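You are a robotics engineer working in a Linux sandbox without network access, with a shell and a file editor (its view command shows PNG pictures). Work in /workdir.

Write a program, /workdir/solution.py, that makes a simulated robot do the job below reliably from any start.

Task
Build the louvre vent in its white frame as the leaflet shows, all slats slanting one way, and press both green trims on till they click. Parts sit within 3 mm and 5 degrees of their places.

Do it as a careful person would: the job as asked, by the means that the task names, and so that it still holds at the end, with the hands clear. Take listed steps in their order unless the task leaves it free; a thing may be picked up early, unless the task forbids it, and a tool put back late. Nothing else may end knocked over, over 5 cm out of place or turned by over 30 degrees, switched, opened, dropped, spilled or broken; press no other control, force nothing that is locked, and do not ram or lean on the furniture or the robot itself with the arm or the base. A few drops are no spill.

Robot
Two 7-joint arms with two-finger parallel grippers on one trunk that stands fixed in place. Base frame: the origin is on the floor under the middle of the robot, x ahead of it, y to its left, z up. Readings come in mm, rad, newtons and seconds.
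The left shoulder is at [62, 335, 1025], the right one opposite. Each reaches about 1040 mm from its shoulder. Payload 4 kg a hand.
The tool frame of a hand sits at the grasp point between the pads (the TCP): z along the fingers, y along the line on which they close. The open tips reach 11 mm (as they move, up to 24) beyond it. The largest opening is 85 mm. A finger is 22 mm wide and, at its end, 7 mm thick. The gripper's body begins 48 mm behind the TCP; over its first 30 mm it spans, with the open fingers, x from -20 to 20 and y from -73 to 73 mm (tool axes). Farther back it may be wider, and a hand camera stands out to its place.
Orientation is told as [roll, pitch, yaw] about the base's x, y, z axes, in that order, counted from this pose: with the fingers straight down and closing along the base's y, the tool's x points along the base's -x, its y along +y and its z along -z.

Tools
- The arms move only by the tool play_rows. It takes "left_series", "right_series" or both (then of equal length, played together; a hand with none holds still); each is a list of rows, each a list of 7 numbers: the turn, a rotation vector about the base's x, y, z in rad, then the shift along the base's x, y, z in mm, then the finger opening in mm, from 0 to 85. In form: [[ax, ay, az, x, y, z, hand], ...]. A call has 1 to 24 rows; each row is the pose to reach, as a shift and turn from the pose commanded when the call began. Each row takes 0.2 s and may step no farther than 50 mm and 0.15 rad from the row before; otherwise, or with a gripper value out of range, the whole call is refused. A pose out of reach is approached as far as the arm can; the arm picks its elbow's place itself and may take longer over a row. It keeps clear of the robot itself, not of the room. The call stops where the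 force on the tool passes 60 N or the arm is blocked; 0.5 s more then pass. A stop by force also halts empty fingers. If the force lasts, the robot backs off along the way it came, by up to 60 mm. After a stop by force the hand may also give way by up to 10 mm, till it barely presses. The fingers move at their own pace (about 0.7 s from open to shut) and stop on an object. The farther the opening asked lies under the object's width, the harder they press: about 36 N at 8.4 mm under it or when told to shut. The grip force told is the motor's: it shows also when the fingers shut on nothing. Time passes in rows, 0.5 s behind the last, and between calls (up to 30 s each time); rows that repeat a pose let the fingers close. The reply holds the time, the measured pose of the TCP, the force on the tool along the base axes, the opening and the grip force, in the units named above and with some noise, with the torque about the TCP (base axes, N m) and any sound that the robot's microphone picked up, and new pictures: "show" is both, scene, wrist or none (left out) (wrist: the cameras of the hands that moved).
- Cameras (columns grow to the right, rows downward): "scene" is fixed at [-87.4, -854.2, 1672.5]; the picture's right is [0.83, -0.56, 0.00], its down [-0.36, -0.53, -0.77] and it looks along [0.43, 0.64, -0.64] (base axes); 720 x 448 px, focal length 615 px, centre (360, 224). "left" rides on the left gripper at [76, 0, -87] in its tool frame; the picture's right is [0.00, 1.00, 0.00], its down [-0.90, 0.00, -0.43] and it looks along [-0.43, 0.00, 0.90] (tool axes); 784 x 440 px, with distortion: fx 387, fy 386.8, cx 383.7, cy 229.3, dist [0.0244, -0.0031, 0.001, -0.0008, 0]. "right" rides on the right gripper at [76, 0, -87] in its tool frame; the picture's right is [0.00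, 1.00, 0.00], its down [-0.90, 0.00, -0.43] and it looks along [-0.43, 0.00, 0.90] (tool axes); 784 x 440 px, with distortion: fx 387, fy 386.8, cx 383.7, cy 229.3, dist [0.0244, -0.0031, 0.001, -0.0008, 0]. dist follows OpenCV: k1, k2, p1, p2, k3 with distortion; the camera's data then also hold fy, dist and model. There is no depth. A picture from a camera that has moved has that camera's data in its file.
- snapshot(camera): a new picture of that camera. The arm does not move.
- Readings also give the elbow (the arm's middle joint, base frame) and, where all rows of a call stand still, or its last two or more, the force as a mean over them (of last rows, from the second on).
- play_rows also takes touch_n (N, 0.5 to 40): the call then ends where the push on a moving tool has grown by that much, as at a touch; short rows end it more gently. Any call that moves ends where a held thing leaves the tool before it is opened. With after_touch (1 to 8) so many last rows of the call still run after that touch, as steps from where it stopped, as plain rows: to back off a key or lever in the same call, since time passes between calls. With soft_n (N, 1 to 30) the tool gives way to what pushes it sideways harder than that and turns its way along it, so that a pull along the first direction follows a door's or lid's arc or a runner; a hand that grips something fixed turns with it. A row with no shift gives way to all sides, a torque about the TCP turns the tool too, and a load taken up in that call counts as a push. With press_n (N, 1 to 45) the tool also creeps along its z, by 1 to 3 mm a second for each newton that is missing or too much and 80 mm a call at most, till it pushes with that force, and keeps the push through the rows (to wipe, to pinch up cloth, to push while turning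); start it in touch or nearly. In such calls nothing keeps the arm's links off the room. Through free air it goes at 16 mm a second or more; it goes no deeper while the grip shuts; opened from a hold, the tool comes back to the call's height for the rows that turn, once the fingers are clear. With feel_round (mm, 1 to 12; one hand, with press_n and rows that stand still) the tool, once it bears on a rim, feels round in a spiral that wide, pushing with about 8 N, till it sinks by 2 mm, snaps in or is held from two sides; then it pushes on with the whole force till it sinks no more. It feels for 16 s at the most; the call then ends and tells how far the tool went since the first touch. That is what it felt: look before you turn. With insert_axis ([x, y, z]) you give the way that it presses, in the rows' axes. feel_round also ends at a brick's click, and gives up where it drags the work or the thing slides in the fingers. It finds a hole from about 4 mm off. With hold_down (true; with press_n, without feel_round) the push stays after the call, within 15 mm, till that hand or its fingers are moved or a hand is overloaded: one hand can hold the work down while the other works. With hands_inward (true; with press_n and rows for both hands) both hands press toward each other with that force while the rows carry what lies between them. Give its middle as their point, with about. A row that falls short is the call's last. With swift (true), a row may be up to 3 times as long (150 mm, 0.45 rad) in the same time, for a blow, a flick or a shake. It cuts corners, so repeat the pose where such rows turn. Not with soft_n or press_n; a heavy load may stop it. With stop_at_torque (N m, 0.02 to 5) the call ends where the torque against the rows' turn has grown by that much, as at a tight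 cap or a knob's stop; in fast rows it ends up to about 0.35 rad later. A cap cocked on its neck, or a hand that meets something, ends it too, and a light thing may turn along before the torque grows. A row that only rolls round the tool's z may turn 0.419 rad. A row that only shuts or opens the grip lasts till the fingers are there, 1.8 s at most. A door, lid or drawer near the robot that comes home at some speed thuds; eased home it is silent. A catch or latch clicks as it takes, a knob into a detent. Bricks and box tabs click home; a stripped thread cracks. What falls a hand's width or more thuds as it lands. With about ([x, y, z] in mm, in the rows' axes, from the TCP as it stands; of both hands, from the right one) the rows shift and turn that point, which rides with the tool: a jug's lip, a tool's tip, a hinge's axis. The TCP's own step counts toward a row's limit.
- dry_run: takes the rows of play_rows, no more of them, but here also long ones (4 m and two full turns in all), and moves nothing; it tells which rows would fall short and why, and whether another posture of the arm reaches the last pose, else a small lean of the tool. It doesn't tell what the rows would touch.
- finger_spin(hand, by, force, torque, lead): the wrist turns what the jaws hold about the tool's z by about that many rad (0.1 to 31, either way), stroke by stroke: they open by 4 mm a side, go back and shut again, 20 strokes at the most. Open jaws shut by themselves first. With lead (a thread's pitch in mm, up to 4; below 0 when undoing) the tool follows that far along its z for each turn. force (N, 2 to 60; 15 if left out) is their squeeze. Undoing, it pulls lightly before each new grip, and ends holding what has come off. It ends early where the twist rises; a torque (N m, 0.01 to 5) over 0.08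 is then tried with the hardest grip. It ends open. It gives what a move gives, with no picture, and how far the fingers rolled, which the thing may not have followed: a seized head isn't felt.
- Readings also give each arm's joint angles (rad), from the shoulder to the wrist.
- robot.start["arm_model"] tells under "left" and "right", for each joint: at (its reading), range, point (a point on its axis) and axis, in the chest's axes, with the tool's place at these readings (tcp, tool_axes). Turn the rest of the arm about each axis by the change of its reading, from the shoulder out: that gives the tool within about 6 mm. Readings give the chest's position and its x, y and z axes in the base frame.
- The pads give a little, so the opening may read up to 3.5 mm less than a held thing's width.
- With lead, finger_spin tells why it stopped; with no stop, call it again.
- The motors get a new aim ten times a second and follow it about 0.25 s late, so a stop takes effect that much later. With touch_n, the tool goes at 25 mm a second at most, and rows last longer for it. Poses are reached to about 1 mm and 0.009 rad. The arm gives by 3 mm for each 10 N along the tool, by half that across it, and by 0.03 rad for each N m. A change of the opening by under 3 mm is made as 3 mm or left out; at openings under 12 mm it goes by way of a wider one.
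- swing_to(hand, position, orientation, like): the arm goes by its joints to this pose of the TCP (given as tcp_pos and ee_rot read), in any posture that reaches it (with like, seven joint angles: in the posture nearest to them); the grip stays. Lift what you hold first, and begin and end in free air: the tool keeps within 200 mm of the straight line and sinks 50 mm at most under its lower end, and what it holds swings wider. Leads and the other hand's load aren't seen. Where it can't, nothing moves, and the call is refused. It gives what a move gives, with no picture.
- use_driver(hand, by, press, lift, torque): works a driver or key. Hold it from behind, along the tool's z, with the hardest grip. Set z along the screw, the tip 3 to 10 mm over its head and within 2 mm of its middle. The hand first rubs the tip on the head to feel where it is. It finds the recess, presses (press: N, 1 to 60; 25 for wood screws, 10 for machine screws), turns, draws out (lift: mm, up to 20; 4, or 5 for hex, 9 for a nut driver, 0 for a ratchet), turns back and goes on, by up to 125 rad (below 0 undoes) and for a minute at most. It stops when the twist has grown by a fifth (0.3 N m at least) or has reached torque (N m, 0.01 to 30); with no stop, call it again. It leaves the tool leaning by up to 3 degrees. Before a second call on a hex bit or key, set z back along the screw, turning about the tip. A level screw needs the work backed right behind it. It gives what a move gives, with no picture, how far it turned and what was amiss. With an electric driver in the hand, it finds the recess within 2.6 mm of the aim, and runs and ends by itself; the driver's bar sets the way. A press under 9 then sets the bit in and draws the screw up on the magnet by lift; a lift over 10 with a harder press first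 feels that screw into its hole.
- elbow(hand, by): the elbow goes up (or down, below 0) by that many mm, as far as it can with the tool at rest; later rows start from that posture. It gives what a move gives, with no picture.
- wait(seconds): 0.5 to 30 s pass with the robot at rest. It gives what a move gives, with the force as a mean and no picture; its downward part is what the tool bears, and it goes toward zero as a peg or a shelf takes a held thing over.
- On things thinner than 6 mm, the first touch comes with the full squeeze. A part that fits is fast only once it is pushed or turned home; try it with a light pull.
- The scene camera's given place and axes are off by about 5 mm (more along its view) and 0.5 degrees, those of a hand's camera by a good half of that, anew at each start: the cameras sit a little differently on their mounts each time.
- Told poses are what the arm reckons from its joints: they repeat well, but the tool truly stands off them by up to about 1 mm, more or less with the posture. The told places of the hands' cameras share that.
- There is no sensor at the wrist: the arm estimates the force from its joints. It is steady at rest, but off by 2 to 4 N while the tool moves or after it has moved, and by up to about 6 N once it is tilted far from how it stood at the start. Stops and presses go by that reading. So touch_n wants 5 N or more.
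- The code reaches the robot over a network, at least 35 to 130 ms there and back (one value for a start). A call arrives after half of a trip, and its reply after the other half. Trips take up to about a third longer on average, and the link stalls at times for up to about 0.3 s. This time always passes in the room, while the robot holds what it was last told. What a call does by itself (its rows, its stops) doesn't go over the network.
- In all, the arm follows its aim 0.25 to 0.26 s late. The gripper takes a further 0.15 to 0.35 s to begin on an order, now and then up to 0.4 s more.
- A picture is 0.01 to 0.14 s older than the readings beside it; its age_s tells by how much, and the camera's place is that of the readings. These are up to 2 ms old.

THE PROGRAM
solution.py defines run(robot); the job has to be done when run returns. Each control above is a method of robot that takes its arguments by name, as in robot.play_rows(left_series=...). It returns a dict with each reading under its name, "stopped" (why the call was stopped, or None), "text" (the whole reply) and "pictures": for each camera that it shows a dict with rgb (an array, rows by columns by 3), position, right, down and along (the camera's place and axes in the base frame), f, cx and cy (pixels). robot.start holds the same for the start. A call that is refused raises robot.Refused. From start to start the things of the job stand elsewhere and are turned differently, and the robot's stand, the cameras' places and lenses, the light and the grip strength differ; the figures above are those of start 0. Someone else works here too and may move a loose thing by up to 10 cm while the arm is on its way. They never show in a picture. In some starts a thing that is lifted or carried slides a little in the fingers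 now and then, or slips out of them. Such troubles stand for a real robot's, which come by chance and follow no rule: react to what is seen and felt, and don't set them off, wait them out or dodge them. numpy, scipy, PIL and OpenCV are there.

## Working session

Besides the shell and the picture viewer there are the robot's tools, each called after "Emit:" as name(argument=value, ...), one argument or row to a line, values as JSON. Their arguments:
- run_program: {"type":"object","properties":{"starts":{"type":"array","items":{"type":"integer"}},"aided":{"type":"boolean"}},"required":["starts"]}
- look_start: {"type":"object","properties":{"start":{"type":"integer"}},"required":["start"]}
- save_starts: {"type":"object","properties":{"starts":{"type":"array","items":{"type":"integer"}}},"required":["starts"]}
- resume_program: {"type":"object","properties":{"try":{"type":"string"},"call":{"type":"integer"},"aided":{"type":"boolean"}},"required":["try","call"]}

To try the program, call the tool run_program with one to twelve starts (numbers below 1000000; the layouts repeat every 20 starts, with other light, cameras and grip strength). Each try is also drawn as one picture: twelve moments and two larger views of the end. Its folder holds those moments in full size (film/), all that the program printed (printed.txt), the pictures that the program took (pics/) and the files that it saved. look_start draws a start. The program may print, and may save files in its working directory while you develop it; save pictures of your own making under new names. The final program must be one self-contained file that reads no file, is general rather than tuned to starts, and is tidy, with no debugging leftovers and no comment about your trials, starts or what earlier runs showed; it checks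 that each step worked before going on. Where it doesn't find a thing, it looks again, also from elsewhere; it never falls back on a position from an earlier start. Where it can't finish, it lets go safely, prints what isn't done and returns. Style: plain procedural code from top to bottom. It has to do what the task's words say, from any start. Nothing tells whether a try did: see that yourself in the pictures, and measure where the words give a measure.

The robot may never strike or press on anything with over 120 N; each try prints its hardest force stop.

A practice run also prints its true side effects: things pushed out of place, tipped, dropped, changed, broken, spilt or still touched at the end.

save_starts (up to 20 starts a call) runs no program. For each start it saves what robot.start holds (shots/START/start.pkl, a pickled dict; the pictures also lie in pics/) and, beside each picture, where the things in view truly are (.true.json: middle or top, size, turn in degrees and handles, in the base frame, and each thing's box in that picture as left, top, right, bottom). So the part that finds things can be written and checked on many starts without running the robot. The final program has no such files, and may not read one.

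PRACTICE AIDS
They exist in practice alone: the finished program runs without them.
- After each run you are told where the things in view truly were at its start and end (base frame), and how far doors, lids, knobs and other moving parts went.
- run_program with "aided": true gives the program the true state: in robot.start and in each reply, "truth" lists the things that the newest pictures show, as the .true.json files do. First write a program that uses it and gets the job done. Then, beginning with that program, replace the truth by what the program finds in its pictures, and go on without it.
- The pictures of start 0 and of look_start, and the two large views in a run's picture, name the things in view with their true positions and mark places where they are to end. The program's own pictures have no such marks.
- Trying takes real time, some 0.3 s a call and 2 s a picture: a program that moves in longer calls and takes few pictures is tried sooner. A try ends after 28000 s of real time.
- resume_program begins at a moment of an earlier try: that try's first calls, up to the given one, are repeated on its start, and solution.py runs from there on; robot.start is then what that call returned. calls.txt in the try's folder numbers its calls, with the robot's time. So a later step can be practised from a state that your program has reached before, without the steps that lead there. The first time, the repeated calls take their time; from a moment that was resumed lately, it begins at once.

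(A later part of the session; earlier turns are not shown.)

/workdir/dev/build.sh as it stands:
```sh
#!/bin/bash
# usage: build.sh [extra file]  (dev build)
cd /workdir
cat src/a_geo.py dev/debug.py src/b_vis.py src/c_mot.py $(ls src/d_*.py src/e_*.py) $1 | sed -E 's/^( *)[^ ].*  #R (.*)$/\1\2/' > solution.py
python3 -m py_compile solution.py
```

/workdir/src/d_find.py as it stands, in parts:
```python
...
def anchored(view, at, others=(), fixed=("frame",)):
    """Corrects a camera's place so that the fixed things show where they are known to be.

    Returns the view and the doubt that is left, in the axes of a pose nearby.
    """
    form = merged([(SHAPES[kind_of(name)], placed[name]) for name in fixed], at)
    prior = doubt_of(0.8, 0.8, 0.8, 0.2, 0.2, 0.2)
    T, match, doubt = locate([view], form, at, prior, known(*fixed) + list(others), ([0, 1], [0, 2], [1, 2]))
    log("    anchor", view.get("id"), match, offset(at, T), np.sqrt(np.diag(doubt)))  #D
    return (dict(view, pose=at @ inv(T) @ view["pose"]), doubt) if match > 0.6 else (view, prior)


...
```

```bash
cd /workdir && cat src/e_job.py; cat dev/x_inj.py
```

```text
# ---------------------------------------------------------------- taking a part

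BITES = {"screen": (12.5,), "holder": (9.5, 9.5), "slat": (16.0, 8.0), "trim": (9.5, 9.5)}   # from the top, a side
SPARE_BITE = {"screen": 3.5, "holder": 3.5, "slat": 9.0, "trim": 3.5}   # deeper, the fingers hinder the fit
ENTRY = {"screen": 33.0, "holder": 33.0, "slat": 27.0, "trim": 6.4}   # from first contact to the seat
CIRCLE = {"screen": 1.8, "holder": 1.8, "slat": 1.0, "trim": 1.2}   # the radius by which it feels its way in
HOVER = {"screen": 75.0, "holder": 75.0, "slat": 42.0, "trim": 20.0}
TAKERS = {"screen": ["frame"], "holder": ["frame"], "slat": ["holder far", "holder near"], "trim": ["frame"]}
CARRY_HEIGHT = 92.0


def face_of(kind, side):
    """The pose of the face that a hand comes from (0: the top, 90 or -90: a side), and its width."""
    lo, hi = SHAPES[kind]["boxes"][-1]
    width, height = (hi - lo)[[2, 0] if side else [0, 2]]
    return raised(pose((lo + hi) / 2, pitch=side), height / 2), width


def grip_at(tips, yaw, bite, width):
    """The tool's pose with the shut fingertips sunk by the bite below a pose."""
    return raised(tips @ pose(yaw=yaw) @ FINGERS_DOWN, bite - tip_reach(width))


def surroundings(T, but=None):
    """Points on the known things near a pose."""
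    points = np.concatenate([put(at, skin(form)) for form, at in known(but)])
    return points[norm(points - T[:3, 3], axis=1) < 210]


def room_below(tips, width, gap, points):
    """How far fingers that close from a gap to a width can sink below a pose till the hand touches."""
    across, along, up = put(inv(tips), points).T
    across, along, room = np.abs(across), np.abs(along), np.inf
    for k, (x, y, z) in enumerate(hand_boxes(gap)[:, 1] - (0, 0, tip_reach(gap))):
        below = (along < x + 1.5) & (across < y + 1.5) & (across > (width / 2 - 0.5 if k < 4 else -1))
        lowest = tips[2, 3] - np.abs(tips[2, :2]) @ (y, x) - tips[2, 2] * z
        room = min(room, -up[below].max(initial=-np.inf) - z, (lowest - table_height()) / tips[2, 2])
    return room


def handover_pose(giver, kind, side):
    """Where a part that is held by a side shows its top to the other hand."""
    x, _, z = placed["frame"][:3, 3]
    T = pose((max(x - 150, 430), 0, z + 160), roll=45 * SIDE[giver]) @ pose(yaw=90)
    return T @ pose(yaw=0 if T[2, 0] * side > 0 else 180) @ inv(middle_of(kind))


def can_hand_over(hand, kind, along):
    return kind != "slat" or (hand == "left" and abs(along) > 14)


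def plan_grip(name, goal, variety):
    """The easiest way to take a part as it lies, or None.

    It tells the hand, its pose in the part's axes, the side, the fingers' gap, whether they go down
    to a touch, and which way round the part is to end.
    """
    kind, T = kind_of(name), placed[name]
    points, reach, ways = surroundings(T, name), min(half_size(kind)[1] - 12, 100), []
    for side in (0, 90, -90)[:2 * len(BITES[kind]) - 1]:
        face, width = face_of(kind, side)
        twists, bite = range(-24, 25, 4) if side else range(-36, 37, 9), BITES[kind][bool(side)]
        for along, lean, twist, (spare, full) in itertools.product(np.linspace(-reach, reach, 13), range(-30, 31, 10),
                                                                   twists, ((12, bite), (6, bite), (5, 6.5))):
            cost = abs(abs(along) - 36 * bool(side)) / 20 + abs(side) / 20
            cost += (abs(lean) + abs(twist)) / 8 + (12 - spare + bite - full) / 4 + variety * DICE.random()
            if side or kind != "slat" or abs(along) < 28:
                ways.append((cost, side, face, width, along, lean, twist, spare, full))
    best = None
    for cost, side, face, width, along, lean, twist, spare, full in sorted(ways, key=lambda way: way[0]):
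        if best and cost + 1.5 > best["cost"]:
            break
        tips = face @ pose((0, along, 0), roll=lean, pitch=twist)
        if (T @ tips)[2, 2] < 0.68:
            continue
        slope = np.sin(np.radians(abs(twist)))
        depth = min(full, SHAPES[kind]["boxes"][-1, 1, 0] * 2) if side else full
        span, low = width * np.cos(np.radians(twist)) + depth * slope, width / 2 * slope
        tips = tips @ pose((np.sign(twist) * depth * slope / 2, 0, -low))
        room = room_below(T @ tips, span, span + spare, points)
        if kind == "screen":
            room = min(room, 15 - (span + spare + 14) / 2 * slope - 11 * np.sin(np.radians(abs(lean))) - low)
        if room < (0.8 if side else 5):
            continue
        bite = min(full, room if room < 5 else room - 1.5)
        cost += (full - bite) / 4 + 2 * max(0.0, 3 - room)
        for hand, yaw, turn in itertools.product(OTHER, (90, 270), (0,) if side or kind == "holder" else (0, 180)):
            grip, end, extra = grip_at(tips, yaw, bite, span), goal @ pose(yaw=turn), 0.0
            stops = [T @ grip, shifted(T @ grip, (0, 0, 90))]
            if not side:
                stops += [end @ grip, raised(end, HOVER[kind] + 20) @ grip]
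                extra = 1000 * (kind == "slat" and hand == "left")
            elif can_hand_over(hand, kind, along):
                stops += [handover_pose(hand, kind, side) @ grip]
            else:
                extra = 6
            extra += 10 * sum(strain(hand, U) for U in stops) + 4 * (1 + stops[0][2, 2])
            extra += sum(norm(from_shoulder(hand, U)) / 400 - 0.3 * SIDE[hand] * U[1, 0] for U in stops[::2])
            if cost + extra < (best["cost"] if best else 60):
                best = {"cost": cost + extra, "hand": hand, "grip": grip, "side": side, "width": span,
                        "gap": span + spare, "touch": room < 5, "end": end}
                best["dbg"] = np.array([along, lean, twist, spare, room, bite, hand_yaw(T @ grip)])  #D
    log("  plan", name, best and (round(best["cost"], 1), best["hand"], best["side"], best["dbg"]))  #D
    return best


def holding(hand, width):
    return opening(hand) > 1 and abs(opening(hand) - width) < (2 if width < 5 else 5)


def still_there(hand, name):
    """Whether a loose part lies between the open fingers as expected; notes where exactly."""
    kind, T = kind_of(name), placed[name]
    view, axes = look(hand), own_axes(inv(tool(hand)) @ T)
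    U, match, _ = locate([view], dict(SHAPES[kind], colour=None), T, doubt_of(1, 1, 1, 0.5, 0.5, 0.5), known(name),
                         (axes[[0, 5]], axes[[1, 2]]), axes[:1])
    colour = colour_share(kind, [view], U, known(name))
    log("  still there", match, colour, offset(T, U))  #D
    if match > 0.6:
        placed[name] = T @ nudge(offset(T, U) * np.isin(range(6), axes[[0, 5]]))
    return (match > 0.35 and colour > 0.5) or (match > 0.7 and kind != "screen")   # a mesh has edges everywhere


def viewpoint(kind, at):
    """A pose behind a grip from which the camera sees a part's far end, or a slat's face."""
    back = max(75 if kind == "slat" else 95, (table_height() + 110 - at[2, 3]) / -at[2, 2])
    aside = (0, -35 * np.sign(at[0, 1] - at[2, 1]), -back) if kind == "slat" else (-25, 0, -back)
    return at @ pose(aside)


def close_on(name, plan):
    """Brings the open fingers over a part and shuts them. Returns whether they hold it."""
    hand, grip = plan["hand"], plan["grip"]
    go(hand, raised(placed[name] @ grip, -75), plan["gap"])
    if go(hand, raised(placed[name] @ grip, -32), step=20) and still_there(hand, name):
        at = placed[name] @ grip
        if plan["touch"]:
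            if go(hand, raised(at, -4), touch_n=8):
                go(hand, raised(at, 4), step=0.8, touch_n=5)
        else:
            go(hand, at, touch_n=8)
        log("  at grip", offset(at, tool(hand)), bot["read"][hand + "_force"])  #D
        if offset(at, tool(hand))[2] > -4 and still_there(hand, name):
            set_fingers(hand, 0)
            log("  gap", opening(hand), bot["read"][hand + "_gripper_force"], bot["read"][hand + "_force"])  #D
            if holding(hand, plan["width"]):
                plan["width"], plan["grip"] = opening(hand), inv(placed[name]) @ tool(hand)
                return True
            set_fingers(hand, plan["gap"])
    go(hand, raised(bot["aim"][hand], -75))
    return False


def wipe_free(name):
    """Presses the shut fingertips on a part that no grip reaches, and wipes it toward free room."""
    kind, T = kind_of(name), placed[name]
    body, middle = put(T, skin(SHAPES[kind])), (T @ middle_of(kind))[:3, 3]
    top = np.r_[middle[:2], body[norm((body - middle)[:, :2], axis=1) < 8, 2].max()]
    touches = [(hand, grip_at(pose(top, yaw=heading(T[:, 1])), yaw, 0, 0)) for hand in OTHER for yaw in (90, 270)]
    hand, touch = min(touches, key=lambda way: 300 * strain(*way) + norm(from_shoulder(*way)))
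    points = np.concatenate([put(at, skin(form)) for form, at in known(name)])
    nearest, fingers, ways = cKDTree(points), hand_shape(0, 5), []
    for turn, length in itertools.product(range(0, 360, 30), (25, 50, 90, 140)):
        way = put(pose(yaw=heading(T[:, 1]) + turn), (length, 0, 0))
        hits = sum(within(form, shifted(at, way * s + (0, 0, 1)), points, 0.3).sum()
                   for form, at in ((SHAPES[kind], T), (fingers, touch)) for s in np.linspace(0, 1, 12))
        room = np.minimum(nearest.query(body[::5] + way)[0], 25).mean()
        if top[0] + way[0] > placed["frame"][0, 3] - TABLE_NEAR + 70:
            ways.append((hits / 20 - room + length / 50 + 2 * DICE.random(), way))
    way = min(ways, key=lambda way: way[0], default=(0, np.array([50.0, 0, 0])))[1]
    log("  DRAG", hand, way, min(w[0] for w in ways))  #D
    rest(OTHER[hand])
    if travel(hand, shifted(touch, (0, 0, 70)), 0) and go(hand, shifted(touch, (0, 0, 5)), touch_n=8):
        go(hand, shifted(touch, (0, 0, -8)), step=1, touch_n=5)
        start = bot["aim"][hand]
        play(hand, [shifted(start, way * s) for s in np.linspace(0, 1, 20)], press_n=5, soft_n=12)
        log("  dragged", (tool(hand) - touch)[:3, 3], bot["read"][hand + "_force"])  #D
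        bot["aim"][hand] = tool(hand)
        placed[name] = shifted(T, (tool(hand) - touch)[:3, 3] * (1, 1, 0))
    go(hand, shifted(bot["aim"][hand], (0, 0, 70)))


def pick(name, goal, variety):
    """Takes a loose part. Returns the plan by which it is held, or None."""
    kind = kind_of(name)
    for _ in range(3):
        plan = plan_grip(name, goal, variety)
        if plan is None:
            wipe_free(name)
            return None
        hand = plan["hand"]
        if kind == "slat" and placed[name][2, 2] > 0.99 and not twisted(OTHER[hand]):
            travel(OTHER[hand], lookout(OTHER[hand], kind, goal), 85)
        else:
            rest(OTHER[hand])
        if twisted(hand):
            rest(hand)
        travel(hand, viewpoint(kind, placed[name] @ plan["grip"]), max(60, plan["gap"]))
        match, T = refine(kind, [look(hand)], placed[name], known(name), (0,))
        moved = offset(placed[name], T)
        log("  near look", name, match, moved)  #D
        if match < 0.4:
            return None
        placed[name] = T
        if norm(moved) < 6:
            break
    return plan if close_on(name, plan) else None


def carry(kind, plan, T, height=CARRY_HEIGHT):
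    """Moves the held part to a pose, but no lower than a height. Returns whether it is still held."""
    T = shifted(T, (0, 0, max(0.0, height - lowest_point(kind, T))))
    go(plan["hand"], T @ plan["grip"], step=22)
    return holding(plan["hand"], plan["width"])


def in_hand(plan):
    return tool(plan["hand"]) @ inv(plan["grip"])


def fingertips(plan):
    """Where the fingers end, in the held part's axes."""
    return put(plan["grip"], (0, 0, tip_reach(plan["width"])))


def lift(kind, plan):
    """Draws the held part out from under other things or away from the table's edge, then lifts it."""
    T = in_hand(plan)
    points = surroundings(T)
    points = points[~within(SHAPES[kind], T, points, -0.3)]

    def hits(start, way, margin=-0.3):
        return sum(within(SHAPES[kind], shifted(start, np.multiply(way, s)), points, margin).sum()
                   for s in np.arange(1, 16) / 15)

    face = T @ face_of(kind, plan["side"])[0]
    ways = [np.array([0, 0, 30.0])] + [face[:3, :3] @ way for way in
                                       ((0, 0, 30), (28, 0, 5), (-28, 0, 5), (0, 40, 5), (0, -40, 5))]
    costs = [hits(T, way) + hits(shifted(T, way), (0, 0, 45)) + 1000 * (way[2] < 0) + 5 * k for k, way in enumerate(ways)]
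    low, inward = shifted(T, (0, 0, 10)), np.array([placed["frame"][0, 3] - 125 - T[0, 3], 0, 0])
    log("  way out", costs)  #D
    if np.argmin(costs):
        go(plan["hand"], shifted(T, ways[np.argmin(costs)]) @ plan["grip"], step=6, touch_n=12)
    elif inward[0] > 20 and not hits(low, inward, -6):
        log("  INWARD", inward[0])  #D
        if go(plan["hand"], low @ plan["grip"]):
            go(plan["hand"], shifted(low, inward) @ plan["grip"], step=15)
    arm_drop(plan["hand"], kind)  #D
    return holding(plan["hand"], plan["width"]) and carry(kind, plan, in_hand(plan))


def let_go(plan):
    set_fingers(plan["hand"], plan["width"] + 12)
    go(plan["hand"], raised(bot["aim"][plan["hand"]], -50), step=20)


def lay_down(kind, plan, origin):
    """Puts the held part on a free spot of the table: before the frame, or where it came from."""
    hand, face, spots = plan["hand"], face_of(kind, plan["side"]), []
    places = [placed["frame"] @ pose((x, y, 0), yaw=yaw) @ inv(face[0])
              for x, y, yaw in itertools.product((-130, -160, -190), range(-60, 101, 20), (0, 180))]
    if (origin @ face[0])[2, 2] > 0.99:
        places.append(origin)
    points = np.concatenate([put(at, skin(form)) for form, at in known()])
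    half = (43 if kind == "screen" else face[1] / 2), half_size(kind)[1]
    for T in places:
        T = shifted(T, (0, 0, -lowest_point(kind, T)))
        free = norm(np.maximum(np.abs(put(inv(T @ face[0]), points)[:, :2]) - half, 0), axis=1).min()
        x, y, _ = (T - placed["frame"])[:3, 3]
        spots.append((5 * strain(hand, T @ plan["grip"]) + 100 / (free + 3) + abs(y) / 300 - x / 100, T))
    T = min(spots, key=lambda spot: spot[0])[1]
    log("  lay down", offset(placed["frame"], T))  #D
    if carry(kind, plan, in_hand(plan)) and carry(kind, plan, T):
        go(hand, shifted(T, (0, 0, -2)) @ plan["grip"], step=5, touch_n=6)
    mislaid.append((kind, in_hand(plan)))
    let_go(plan)


def hand_over(kind, plan, goal):
    """Has the other hand take a part, that is held by a side, by its top. Returns its plan, or None."""
    giver, taker = plan["hand"], OTHER[plan["hand"]]
    if not carry(kind, plan, handover_pose(giver, kind, plan["side"])):
        return None
    T, held_at = in_hand(plan), fingertips(plan)[1]
    face, width = face_of(kind, 0)
    along = held_at - np.copysign(max(44 if kind == "slat" else 60, abs(held_at)), held_at)
    grip = grip_at(face @ pose((0, along, 0)), 90 if T[0, 1] > 0 else 270, BITES[kind][0], width)
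    if (T @ grip)[0, 0] < 0:
        grip = grip @ pose(yaw=180)
    travel(taker, raised(T @ grip, -130), 60)
    go(taker, viewpoint(kind, T @ grip))
    views = [look(giver), look(taker)]
    poses = jittered(np.tile(T @ middle_of(kind), (5000, 1, 1)), (4, 5, 4, 3, 14, 10))
    match, U = best_of(kind, views, known(), bred(kind, views, known(), poses), T, resting=False)
    log("  in giver", match, offset(T, U))  #D
    note(kind, U, views)  #D
    if match < 0.35 or not holding(giver, plan["width"]) or norm(offset(T, U)) > 45:
        return None
    name = note_loose(kind, locate(views[1:], SHAPES[kind], U, doubt_of(1, 0.5, 0.5, 0.2, 0.5, 0.3), known())[0])
    ends = [goal @ pose(yaw=turn) for turn in ((0,) if kind == "holder" else (0, 180))]
    new = {"hand": taker, "grip": grip, "side": 0, "width": width, "gap": width + 22, "touch": False,
           "end": min(ends, key=lambda end: strain(taker, end @ grip) - 0.1 * SIDE[taker] * (end @ grip)[1, 0])}
    taken = close_on(name, new)
    del placed[name]
    if not taken:
        return None
    set_fingers(giver, plan["width"] + 20)
    go(giver, raised(bot["aim"][giver], -90))
    rest(giver)
    return new


# ---------------------------------------------------------------- fitting a part

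def lookout(hand, kind, goal, busy=()):
    """Where a hand's camera sees both the frame and a part over its goal, clear of the busy hand's poses."""
    x, y, z = placed["frame"][:3, 3]
    if kind == "slat":
        spot = x, goal[1, 3] + 115 * SIDE[hand], z + 150
    else:
        spot = (x + goal[0, 3]) / 2, y + 200 * SIDE[hand], z + 200
    T = pose(spot, yaw=-90 * SIDE[hand]) @ pose(pitch=-14) @ FINGERS_DOWN
    while any(within(HAND, T, put(U, skin(HAND)[::9]), -15).any() for U in busy):
        T = shifted(T, (0, 15 * SIDE[hand], 0))
        log("  lookout shifted")  #D
    return T


def centred(grip):
    """A grip as it is once the pads have squared the part up between them."""
    pads = put(grip, (0, 0, 18))
    square = shifted(grip, -pads)
    turn = Rotation.align_vectors([[np.sign(grip[0, 1]), 0, 0]], [grip[:3, 1]])[0]
    return shifted(nudge(np.r_[0, 0, 0, turn.as_rotvec(degrees=True)]) @ square, pads * (0, 1, 1))


def measure(kind, plan):
    """Measures the held part against those that take it, in both hands' pictures, and corrects the grip.

    Returns whether the part was seen.
    """
    form, own, other = SHAPES[kind], look(plan["hand"]), look(OTHER[plan["hand"]])
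    guess = own["tool"] @ inv(centred(plan["grip"]))
    fixed, more = anchored(own, guess, [(form, guess)], TAKERS[kind])
    other = anchored(other, guess, [(form, guess)], TAKERS[kind])[0]
    guess = fixed["pose"] @ inv(own["pose"]) @ guess
    fits = []
    for slide, turn in ((0.7, 0.3), (2.5, 1.5), (7, 7)):
        T, _, doubt = locate([fixed, other], form, guess, doubt_of(0.2, slide, slide, turn, 0.3, 0.15), known(),
                             ([1, 2, 3], [1, 2, 3]))
        held = locate([fixed], form, T, doubt + doubt_of(0.1, 0.2, 0.2, 0.1, 0.1, 0.05), known(), (), (0,))[1]
        U, seen, left = locate([other], form, T, doubt + more + doubt_of(0.2, 0.2, 0.2, 0.1, 0.1, 0.1), known(), [[0, 5]])
        log("  held", kind, slide, held, seen, offset(guess, T), offset(T, U), np.sqrt(np.diag(left))[:3])  #D
        fits.append((min((held + seen) / 2, 1.5 * held, 1.5 * seen) - 0.01 * slide, U))
        if held > 0.6 and seen > 0.7:
            break
    match, T = max(fits, key=lambda fit: fit[0])
    note(kind, T, [fixed, other], guess=own["pose"] @ inv(fixed["pose"]) @ guess)  #D
    if match > 0.4:
        plan["grip"] = inv(T) @ own["tool"]
    return match > 0.4


def seated(hand, kind, goal):
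    """The part's pose if the cameras see it sit in its place, else None."""
    hands = [OTHER[hand]] if kind == "slat" else [hand, OTHER[hand]]
    views = [anchored(look(h), goal, [(SHAPES[kind], goal)], TAKERS[kind])[0] for h in hands]
    doubt = doubt_of(0.3 if kind == "slat" else 0.7, 0.7, 0.7, 0.3, 0.5, 0.3)
    fits = [locate(chosen, SHAPES[kind], goal, doubt, known(), ([2, 3], [0, 5], [1, 2]), (2,) if kind == "slat" else (1, 2))
            for chosen in [views] + [[view] for view in views]]
    T, match = fits[0][0], max(fits[0][1], np.mean([fit[1] for fit in fits[1:]]))
    log("  seated", kind, match, offset(goal, T), np.array([fit[1] for fit in fits]))  #D
    note(kind, T, views)  #D
    return T if match > 0.4 and in_place(kind, T, goal) else None


def in_place(kind, T, goal):
    flips = [pose()] if kind == "holder" else [pose(), pose(yaw=180)]
    misses = [np.abs(offset(goal, T @ flip)) for flip in flips]
    return any((miss < (2, 2.5, 2.5, 1, 4, 1.5)).all() for miss in misses)


def enter(kind, plan, radius):
    """Lowers the held part into its place, circling by a radius where it first meets the others."""
    hand, goal, grip = plan["hand"], plan["end"], plan["grip"]
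    mouth = goal @ pose((-0.6 * np.sign(goal[2, 0]) * (kind == "slat"), 0, ENTRY[kind]))   # a slot's chamfer side
    circles = [mouth @ pose((radius * np.cos(t), radius * np.sin(t), 1.5 - 0.24 * t)) @ grip
               for t in np.linspace(0, 8 * np.pi, 24)]
    if not go(hand, raised(mouth, 3.5) @ grip, step=4, touch_n=12):
        return
    log("  before", offset(goal, in_hand(plan)), bot["read"][hand + "_force"])  #D
    if radius == 0 or not play(hand, circles, touch_n=15)["stopped"]:
        go(hand, raised(goal, -2) @ grip, step=5, touch_n=7)


def fit(kind, plan):
    """Brings the held part into its place. Returns whether it is there."""
    hand, goal = plan["hand"], plan["end"]
    plan["grip"] = taken = centred(plan["grip"])
    hover, here, tips = raised(goal, HOVER[kind]), in_hand(plan), fingertips(plan)
    if kind == "slat" and abs(here[0, 1]) < 0.9:
        if not carry(kind, plan, pose(here[:3, 3], yaw=heading(goal[:, 1]) - 90)):
            return False
    if not carry(kind, plan, hover):
        return False

    def watch():
        travel(OTHER[hand], lookout(OTHER[hand], kind, goal, [T @ plan["grip"] for T in (hover, goal)]), 85)

    for attempt in range(4):
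        if not go(hand, hover @ plan["grip"], step=15):
            return False
        watch()
        if not holding(hand, plan["width"]):
            return False
        if not measure(kind, plan):
            continue
        log("  slid", offset(taken, plan["grip"]))  #D
        if norm(offset(taken, plan["grip"])[3:]) > 15 or tips[2] - fingertips(plan)[2] > SPARE_BITE[kind]:
            log("  JAM")  #D
            break
        watch()
        enter(kind, plan, CIRCLE[kind] * (attempt > 0 or kind != "slat"))
        log("  after", offset(goal, in_hand(plan)), bot["read"][hand + "_force"])  #D
        if not holding(hand, plan["width"]):
            return False
        if offset(goal, in_hand(plan))[2] < 8 and seated(hand, kind, goal) is not None:
            return True
        log("  MISS", kind)  #D
    go(hand, hover @ plan["grip"], step=15)
    return False


def press_trim(trim, clicks):
    """Presses on a trim's middle with the shut fingers. Returns whether the count of clicks has grown."""
    top = put(trim, (0, 0, 12))
    touches = {hand: raised(pose(top, yaw=-90 * SIDE[hand]) @ FINGERS_DOWN, -tip_reach(0)) for hand in OTHER}
    hand = min(OTHER, key=lambda h: 300 * strain(h, touches[h]) + norm((tool(h) - touches[h])[:3, 3]))
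    touch = touches[hand]
    rest(OTHER[hand])
    travel(hand, shifted(touch, (0, 0, 30)), 0)
    for force in (30, 40, 40):
        if go(hand, shifted(touch, (0, 0, 6))):
            play(hand, [shifted(touch, (0, 0, -depth)) for depth in np.linspace(-4, 36, 21)], touch_n=force)
        log("  press", force, bot["clicks"] > clicks, (tool(hand) - touch)[:3, 3], bot["read"][hand + "_force"])  #D
        if bot["clicks"] > clicks:
            break
    go(hand, shifted(touch, (0, 0, 60)))
    return bot["clicks"] > clicks


# ---------------------------------------------------------------- the job

STEPS = ["screen", "holder far", "holder near", *(f"slat {k}" for k in range(1, 9)), "trim far", "trim near"]


def slat_place(k):
    """Where a slat sits in slot k of both holders, as they stand."""
    seat = pose((0, FIRST_SLOT - SLOT_PITCH * k, 44), roll=SLANT) @ pose((0, -0.5, -SLOT_DEPTH), yaw=90)
    far, near = (placed[name][:3, 3] + placed[name][:3, :3] @ seat[:3, 3] for name in ("holder far", "holder near"))
    T = pose((far + near) / 2, yaw=heading(far - near))
    T[:3, :3] = T[:3, :3] @ seat[:3, :3]
    T[:3, 3] -= T[:3, 1] * ((T - placed["frame"])[:3, 3] @ placed["frame"][:3, 0]) * np.sign(T[0, 1])
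    return T


def place_of(name):
    kind, which = kind_of(name), name.split()[-1]
    if kind == "slat":
        return slat_place(int(which) - 1)
    x, z = {"screen": (0, FLOOR), "holder": (55, FLOOR), "trim": (54.5, POST_TOP + 1)}[kind]
    return placed["frame"] @ pose((x if which == "far" else -x, 0, z))


def next_part(kind, goal):
    """The name of the loose part to use next, a mislaid one first; None if none is found."""
    for k in reversed(range(len(mislaid))):
        if mislaid[k][0] == kind:
            return find_again(*mislaid.pop(k))
    if not loose(kind):
        return find_again(kind, None)
    return min(loose(kind), key=lambda name: placed[name][0, 3] if kind == "slat" else norm((placed[name] - goal)[:3, 3]))


def put_in(source, goal, variety):
    """One attempt to bring a loose part to its place. Returns its pose there, or None."""
    kind = kind_of(source)
    plan = pick(source, goal, variety)
    last = placed.pop(source)
    if plan is None:
        mislaid.append((kind, last))
        return None
    if lift(kind, plan):
        if plan["side"] and can_hand_over(plan["hand"], kind, plan["grip"][1, 3]):
            plan = hand_over(kind, plan, goal) or plan
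            if plan["side"]:
                rest(OTHER[plan["hand"]])
        if not plan["side"] and fit(kind, plan):
            let_go(plan)
            T = seated(plan["hand"], kind, plan["end"])
            if T is None:
                mislaid.append((kind, goal))
            return T
    if holding(plan["hand"], plan["width"]):
        rest(OTHER[plan["hand"]])
        lay_down(kind, plan, last)
    else:
        log("  LOST", kind, offset(placed["frame"], in_hand(plan)))  #D
        mislaid.append((kind, in_hand(plan)))
        let_go(plan)
    return None


def install(name):
    """Puts a part in its place, with new attempts after a miss or a drop. Returns whether it is there."""
    kind, goal, clicks = kind_of(name), place_of(name), bot["clicks"]
    checkpoint(name)  #D
    log("STEP", name)  #D
    for attempt in range(10):
        source = next_part(kind, goal)
        if source is None:
            return False
        T = placed.pop(source) if in_place(kind, placed[source], goal) else put_in(source, goal, max(0, attempt - 1))
        if T is not None:
            placed[name] = T
            return kind != "trim" or press_trim(goal, clicks)
    return False


def run(robot):
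    bot.update(robot=robot, read=dict(robot.start), grip={hand: 85 for hand in OTHER},
               mount={hand: MOUNT for hand in OTHER}, aim={}, clicks=0)
    to_do, overviews = list(STEPS), find_frame()  #R to_do, overviews = list(STEPS[:STOP]), resume() if RESUME else find_frame()
    if "frame" in placed:
        survey(overviews)  #R to_do = [n for n in to_do if n not in placed] if RESUME else survey(overviews) or to_do
        while to_do and install(to_do[0]):
            to_do.pop(0)
    for hand in OTHER:
        rest(hand)
    print("Not done: " + ", ".join(to_do) if to_do else "The vent is built.")

_rng = {}
def _plan(kind):
    if "r" not in _rng:
        _rng["r"] = np.random.default_rng(int(bot["robot"].start["pictures"]["left"]["rgb"].sum()) + SEED)
        _rng["n"] = {}
        _rng["when"] = {"screen": _rng["r"].choice([1, 9], p=[0.3, 0.7]), "holder": _rng["r"].integers(1, 5), "slat": _rng["r"].integers(1, 9), "trim": _rng["r"].integers(1, 5)}
        log("DROP PLAN", _rng["when"])
    _rng["n"][kind] = _rng["n"].get(kind, 0) + 1
    if _rng["n"][kind] == _rng["when"][kind]:
        rows = int(_rng["r"].integers(2, 40 if kind == "slat" else 23)); log("drop at", rows)
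        return rows
DROP["plan"] = _plan
SEED = 0
```

```bash
cd /workdir && cat dev/debug.py; cat dev/ev; cat dev/lg; ls dev runs; cat dev/ed.py
```

```text
import pickle, time
np.set_printoptions(precision=2, suppress=True, linewidth=220)
DBG = {"n": 0, "calls": 0, "t0": time.time(), "log": open("log.txt", "w")}
def log(*a):
    print("[%d %.0f]" % (DBG["calls"], bot["read"].get("t", 0)), *[("%.2f" % x if isinstance(x, (float, np.floating)) else x) for x in a], file=DBG["log"], flush=True)
def trace(control, arguments, reply):
    DBG["calls"] += 1
    usual = ("t:", "chest", "stops so far") + tuple(h + k for h in ("left", "right") for k in ("_tcp_pos", "_ee_rot", "_force", "_mean force", "_ft_torque", "_finger_gap", "_gripper_force", "_joint angles", "_elbow", " joints allow"))
    extra = [l for l in reply["text"].splitlines() if l.strip() and not l.startswith(usual) and not l.startswith(("picture", "pics/"))]
    try:
        P = []
        for h in ("left", "right"):
            w = put(tool(h), (0, 0, -310)); e = np.array(bot["read"][h + "_elbow"]); t = put(tool(h), (0, 0, -100))
            P.append(np.r_[np.linspace(e, w, 12), np.linspace(w, t, 8)])
        arms = norm(P[0][:, None] - P[1], axis=-1).min() - 100
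        hands = 999
        if norm((tool("left") - tool("right"))[:3, 3]) < 330:
            Q = put(inv(tool("right")) @ tool("left"), skin(hand_shape(opening("left")))[::7]); B = hand_shape(opening("right"))["boxes"]
            hands = norm(np.maximum(np.maximum(B[:, 0] - Q[:, None], Q[:, None] - B[:, 1]), 0), axis=-1).min()
        if arms < 60 or hands < 8: log("   CLOSE arms", arms, "hands", hands)
    except Exception as e: log("ERR", e)
    if extra: log("   reply", control, str(extra).replace("the force on the tool changed by as much as was asked; the commanded pose now lies on the row's line, as far along as the tool got", "TOUCH"))
def keep(view, hand):
    DBG["n"] += 1
    view["id"] = DBG["n"]
    slim = {k: v for k, v in view.items() if k not in ("image", "masks", "hands")}
    slim["hands"] = [({"boxes": s["boxes"]}, T) for s, T in view["hands"]]
    rgb = bot["read"]["pictures"][hand]["rgb"]
    slim["jpg"] = cv2.imencode(".jpg", rgb[:, :, ::-1], [cv2.IMWRITE_JPEG_QUALITY, 97, cv2.IMWRITE_JPEG_SAMPLING_FACTOR, cv2.IMWRITE_JPEG_SAMPLING_FACTOR_444])[1]
    slim["told"] = view_of(bot["read"]["pictures"][hand])["pose"]
    slim["read"] = {k: v for k, v in bot["read"].items() if k not in ("pictures", "arm_model")}
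    slim["placed"] = dict(placed)
    slim["hand"] = hand; slim["call"] = DBG["calls"]; slim["mount"] = dict(bot["mount"])
    pickle.dump(slim, open("v%03d.pkl" % DBG["n"], "wb"))
def note(kind, T, views, **k):
    pickle.dump({**k, "kind": kind, "T": T, "views": [(v["id"], v["pose"]) for v in views]}, open("f%03d.pkl" % views[0]["id"], "wb"))
STOP = 99
RESUME = None
def checkpoint(name):
    pickle.dump({"placed": placed, "mount": bot["mount"], "aim": bot["aim"], "grip": bot["grip"], "calls": DBG["calls"]}, open("c_%s.pkl" % name.replace(" ", "_"), "wb"))
    log("cpu", time.process_time(), "real", time.time() - DBG["t0"])
def resume():
    st = pickle.loads(RESUME)
    placed.update(st["placed"]); bot.update(mount=st["mount"], aim=st["aim"], grip=st["grip"]); DBG["calls"] = st["calls"]
    if "chest position" not in bot["read"]: bot["read"]["chest position"] = [0, 0, 1024.6]

DROP = {"plan": lambda kind: None, "rows": None}
def arm_drop(hand, kind):
    DROP.update(rows=DROP["plan"](kind), hand=hand, kind=kind)
def inject(control, arguments):
    key = str(DROP.get("hand")) + "_series"
    if DROP["rows"] is None or control != "play_rows" or key not in arguments: return None
    rows = [list(r) for r in arguments[key]]
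    if len(rows) <= DROP["rows"]:
        DROP["rows"] -= len(rows); return None
    k = DROP["rows"]; DROP["rows"] = None
    width = bot["read"][DROP["hand"] + "_finger_gap"]
    rows = rows[:min(k + 3, 23)]
    for r in rows[k:]: r[6] = max(12.5, width + 5)
    bot["robot"].play_rows(**{key: rows + rows[-1:]}); DBG["calls"] += 1
    reply = dict(bot["robot"].play_rows(**{key: [[0] * 7] * 3}))
    reply["stopped"] = "INJECTED DROP"; reply["text"] += "\nINJECTED DROP"
    return reply
#!/bin/bash
# events of a run
for d in /workdir/runs/$1*/; do echo "== $(basename $d) $(cat $d/printed.txt | tail -2 | tr '\n' ' ' | cut -c1-200)"; grep "LOST\|FOUND\|not found\|CLOSE\|SHORT\|lay down\|in giver\|plan.*None\|JAM\|UNTW\|REFUS\|lookout sh\|plan.*', -\?90,\|NUDGE\|DRAG\|INWARD\|MISS\|MOVED\|SURVEY\|out of reach\|blocked" $d/log.txt | sed 's/np.float64//; s/array//; s/  */ /g' | cut -c1-125 | head -${2:-40}; done
#!/bin/bash
# lg RUN [from-pattern] [exclude]
f=$(ls -d /workdir/runs/$1* | head -1)/log.txt
sed -n "/${2:-STEP}/,\$p" $f | grep -v "${3:-anchor\|refine}" | cut -c1-150
dev:
ba.pkl
ba.py
base.py
build.sh
crop.py
debug.py
ed.py
ev
final.sh
found.pkl
lg
mont.py
off.py
pv.py
res.py
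res2.py
t1.py
t_find.py
t_held.py
t_lean.py
t_lost.py
t_plan.py
t_st.py
tools.py
vis.py
x.py
x_drops.py
x_inj.py
x_res.py
x_survey.py
x_wig.py

runs:
002_start0
003_start0
004_start0
005_start0
006_start10
006_start12
006_start17
007_start0
008_start0
009_start0
010_start0
011_start0
012_start0
013_start0
014_start0
015_start0
016_start0
017_start1
017_start2
017_start3
017_start4
018_start11
018_start13
018_start14
018_start15
018_start16
018_start18
018_start19
018_start5
018_start6
018_start7
018_start8
018_start9
019_start0
019_start1
019_start10
019_start12
019_start16
019_start2
019_start3
019_start4
020_start10
020_start11
020_start12
020_start13
020_start2
020_start9
021_start0
021_start1
021_start10
021_start11
021_start3
021_start4
021_start5
021_start6
022_start10
022_start3
022_start4
023_start1
024_start20
024_start21
024_start22
024_start23
024_start24
024_start25
024_start26
024_start27
024_start28
024_start29
024_start30
024_start31
def sub(f,a,b,n=1):
    s=open(f).read(); assert s.count(a)>=1,(f,a)
    if n==1: assert s.count(a)==1,(f,a,s.count(a))
    open(f,'w').write(s.replace(a,b))
def func(f,name,new):
    """replace a top-level function"""
    import re
    s=open(f).read(); i=s.index('\ndef %s('%name)+1
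    m=re.search(r'\n\n\n(?=\S)',s[i:]); j=i+m.start()+1 if m else len(s)
    open(f,'w').write(s[:i]+new.strip('\n')+'\n'+s[j:])
a='src/a_geo.py'; b='src/b_vis.py'; c='src/c_mot.py'; d='src/d_find.py'; l='src/d_lost.py'; e='src/e_job.py'
```

```bash
cd /workdir && python3 - <<'E'
from dev.ed import *
sub(d,"if match > 0.6 else (view, prior)","if match > 0.5 else (view, prior)")
E
dev/build.sh && cp -r src src_025 && echo ok
```

```text
ok
```

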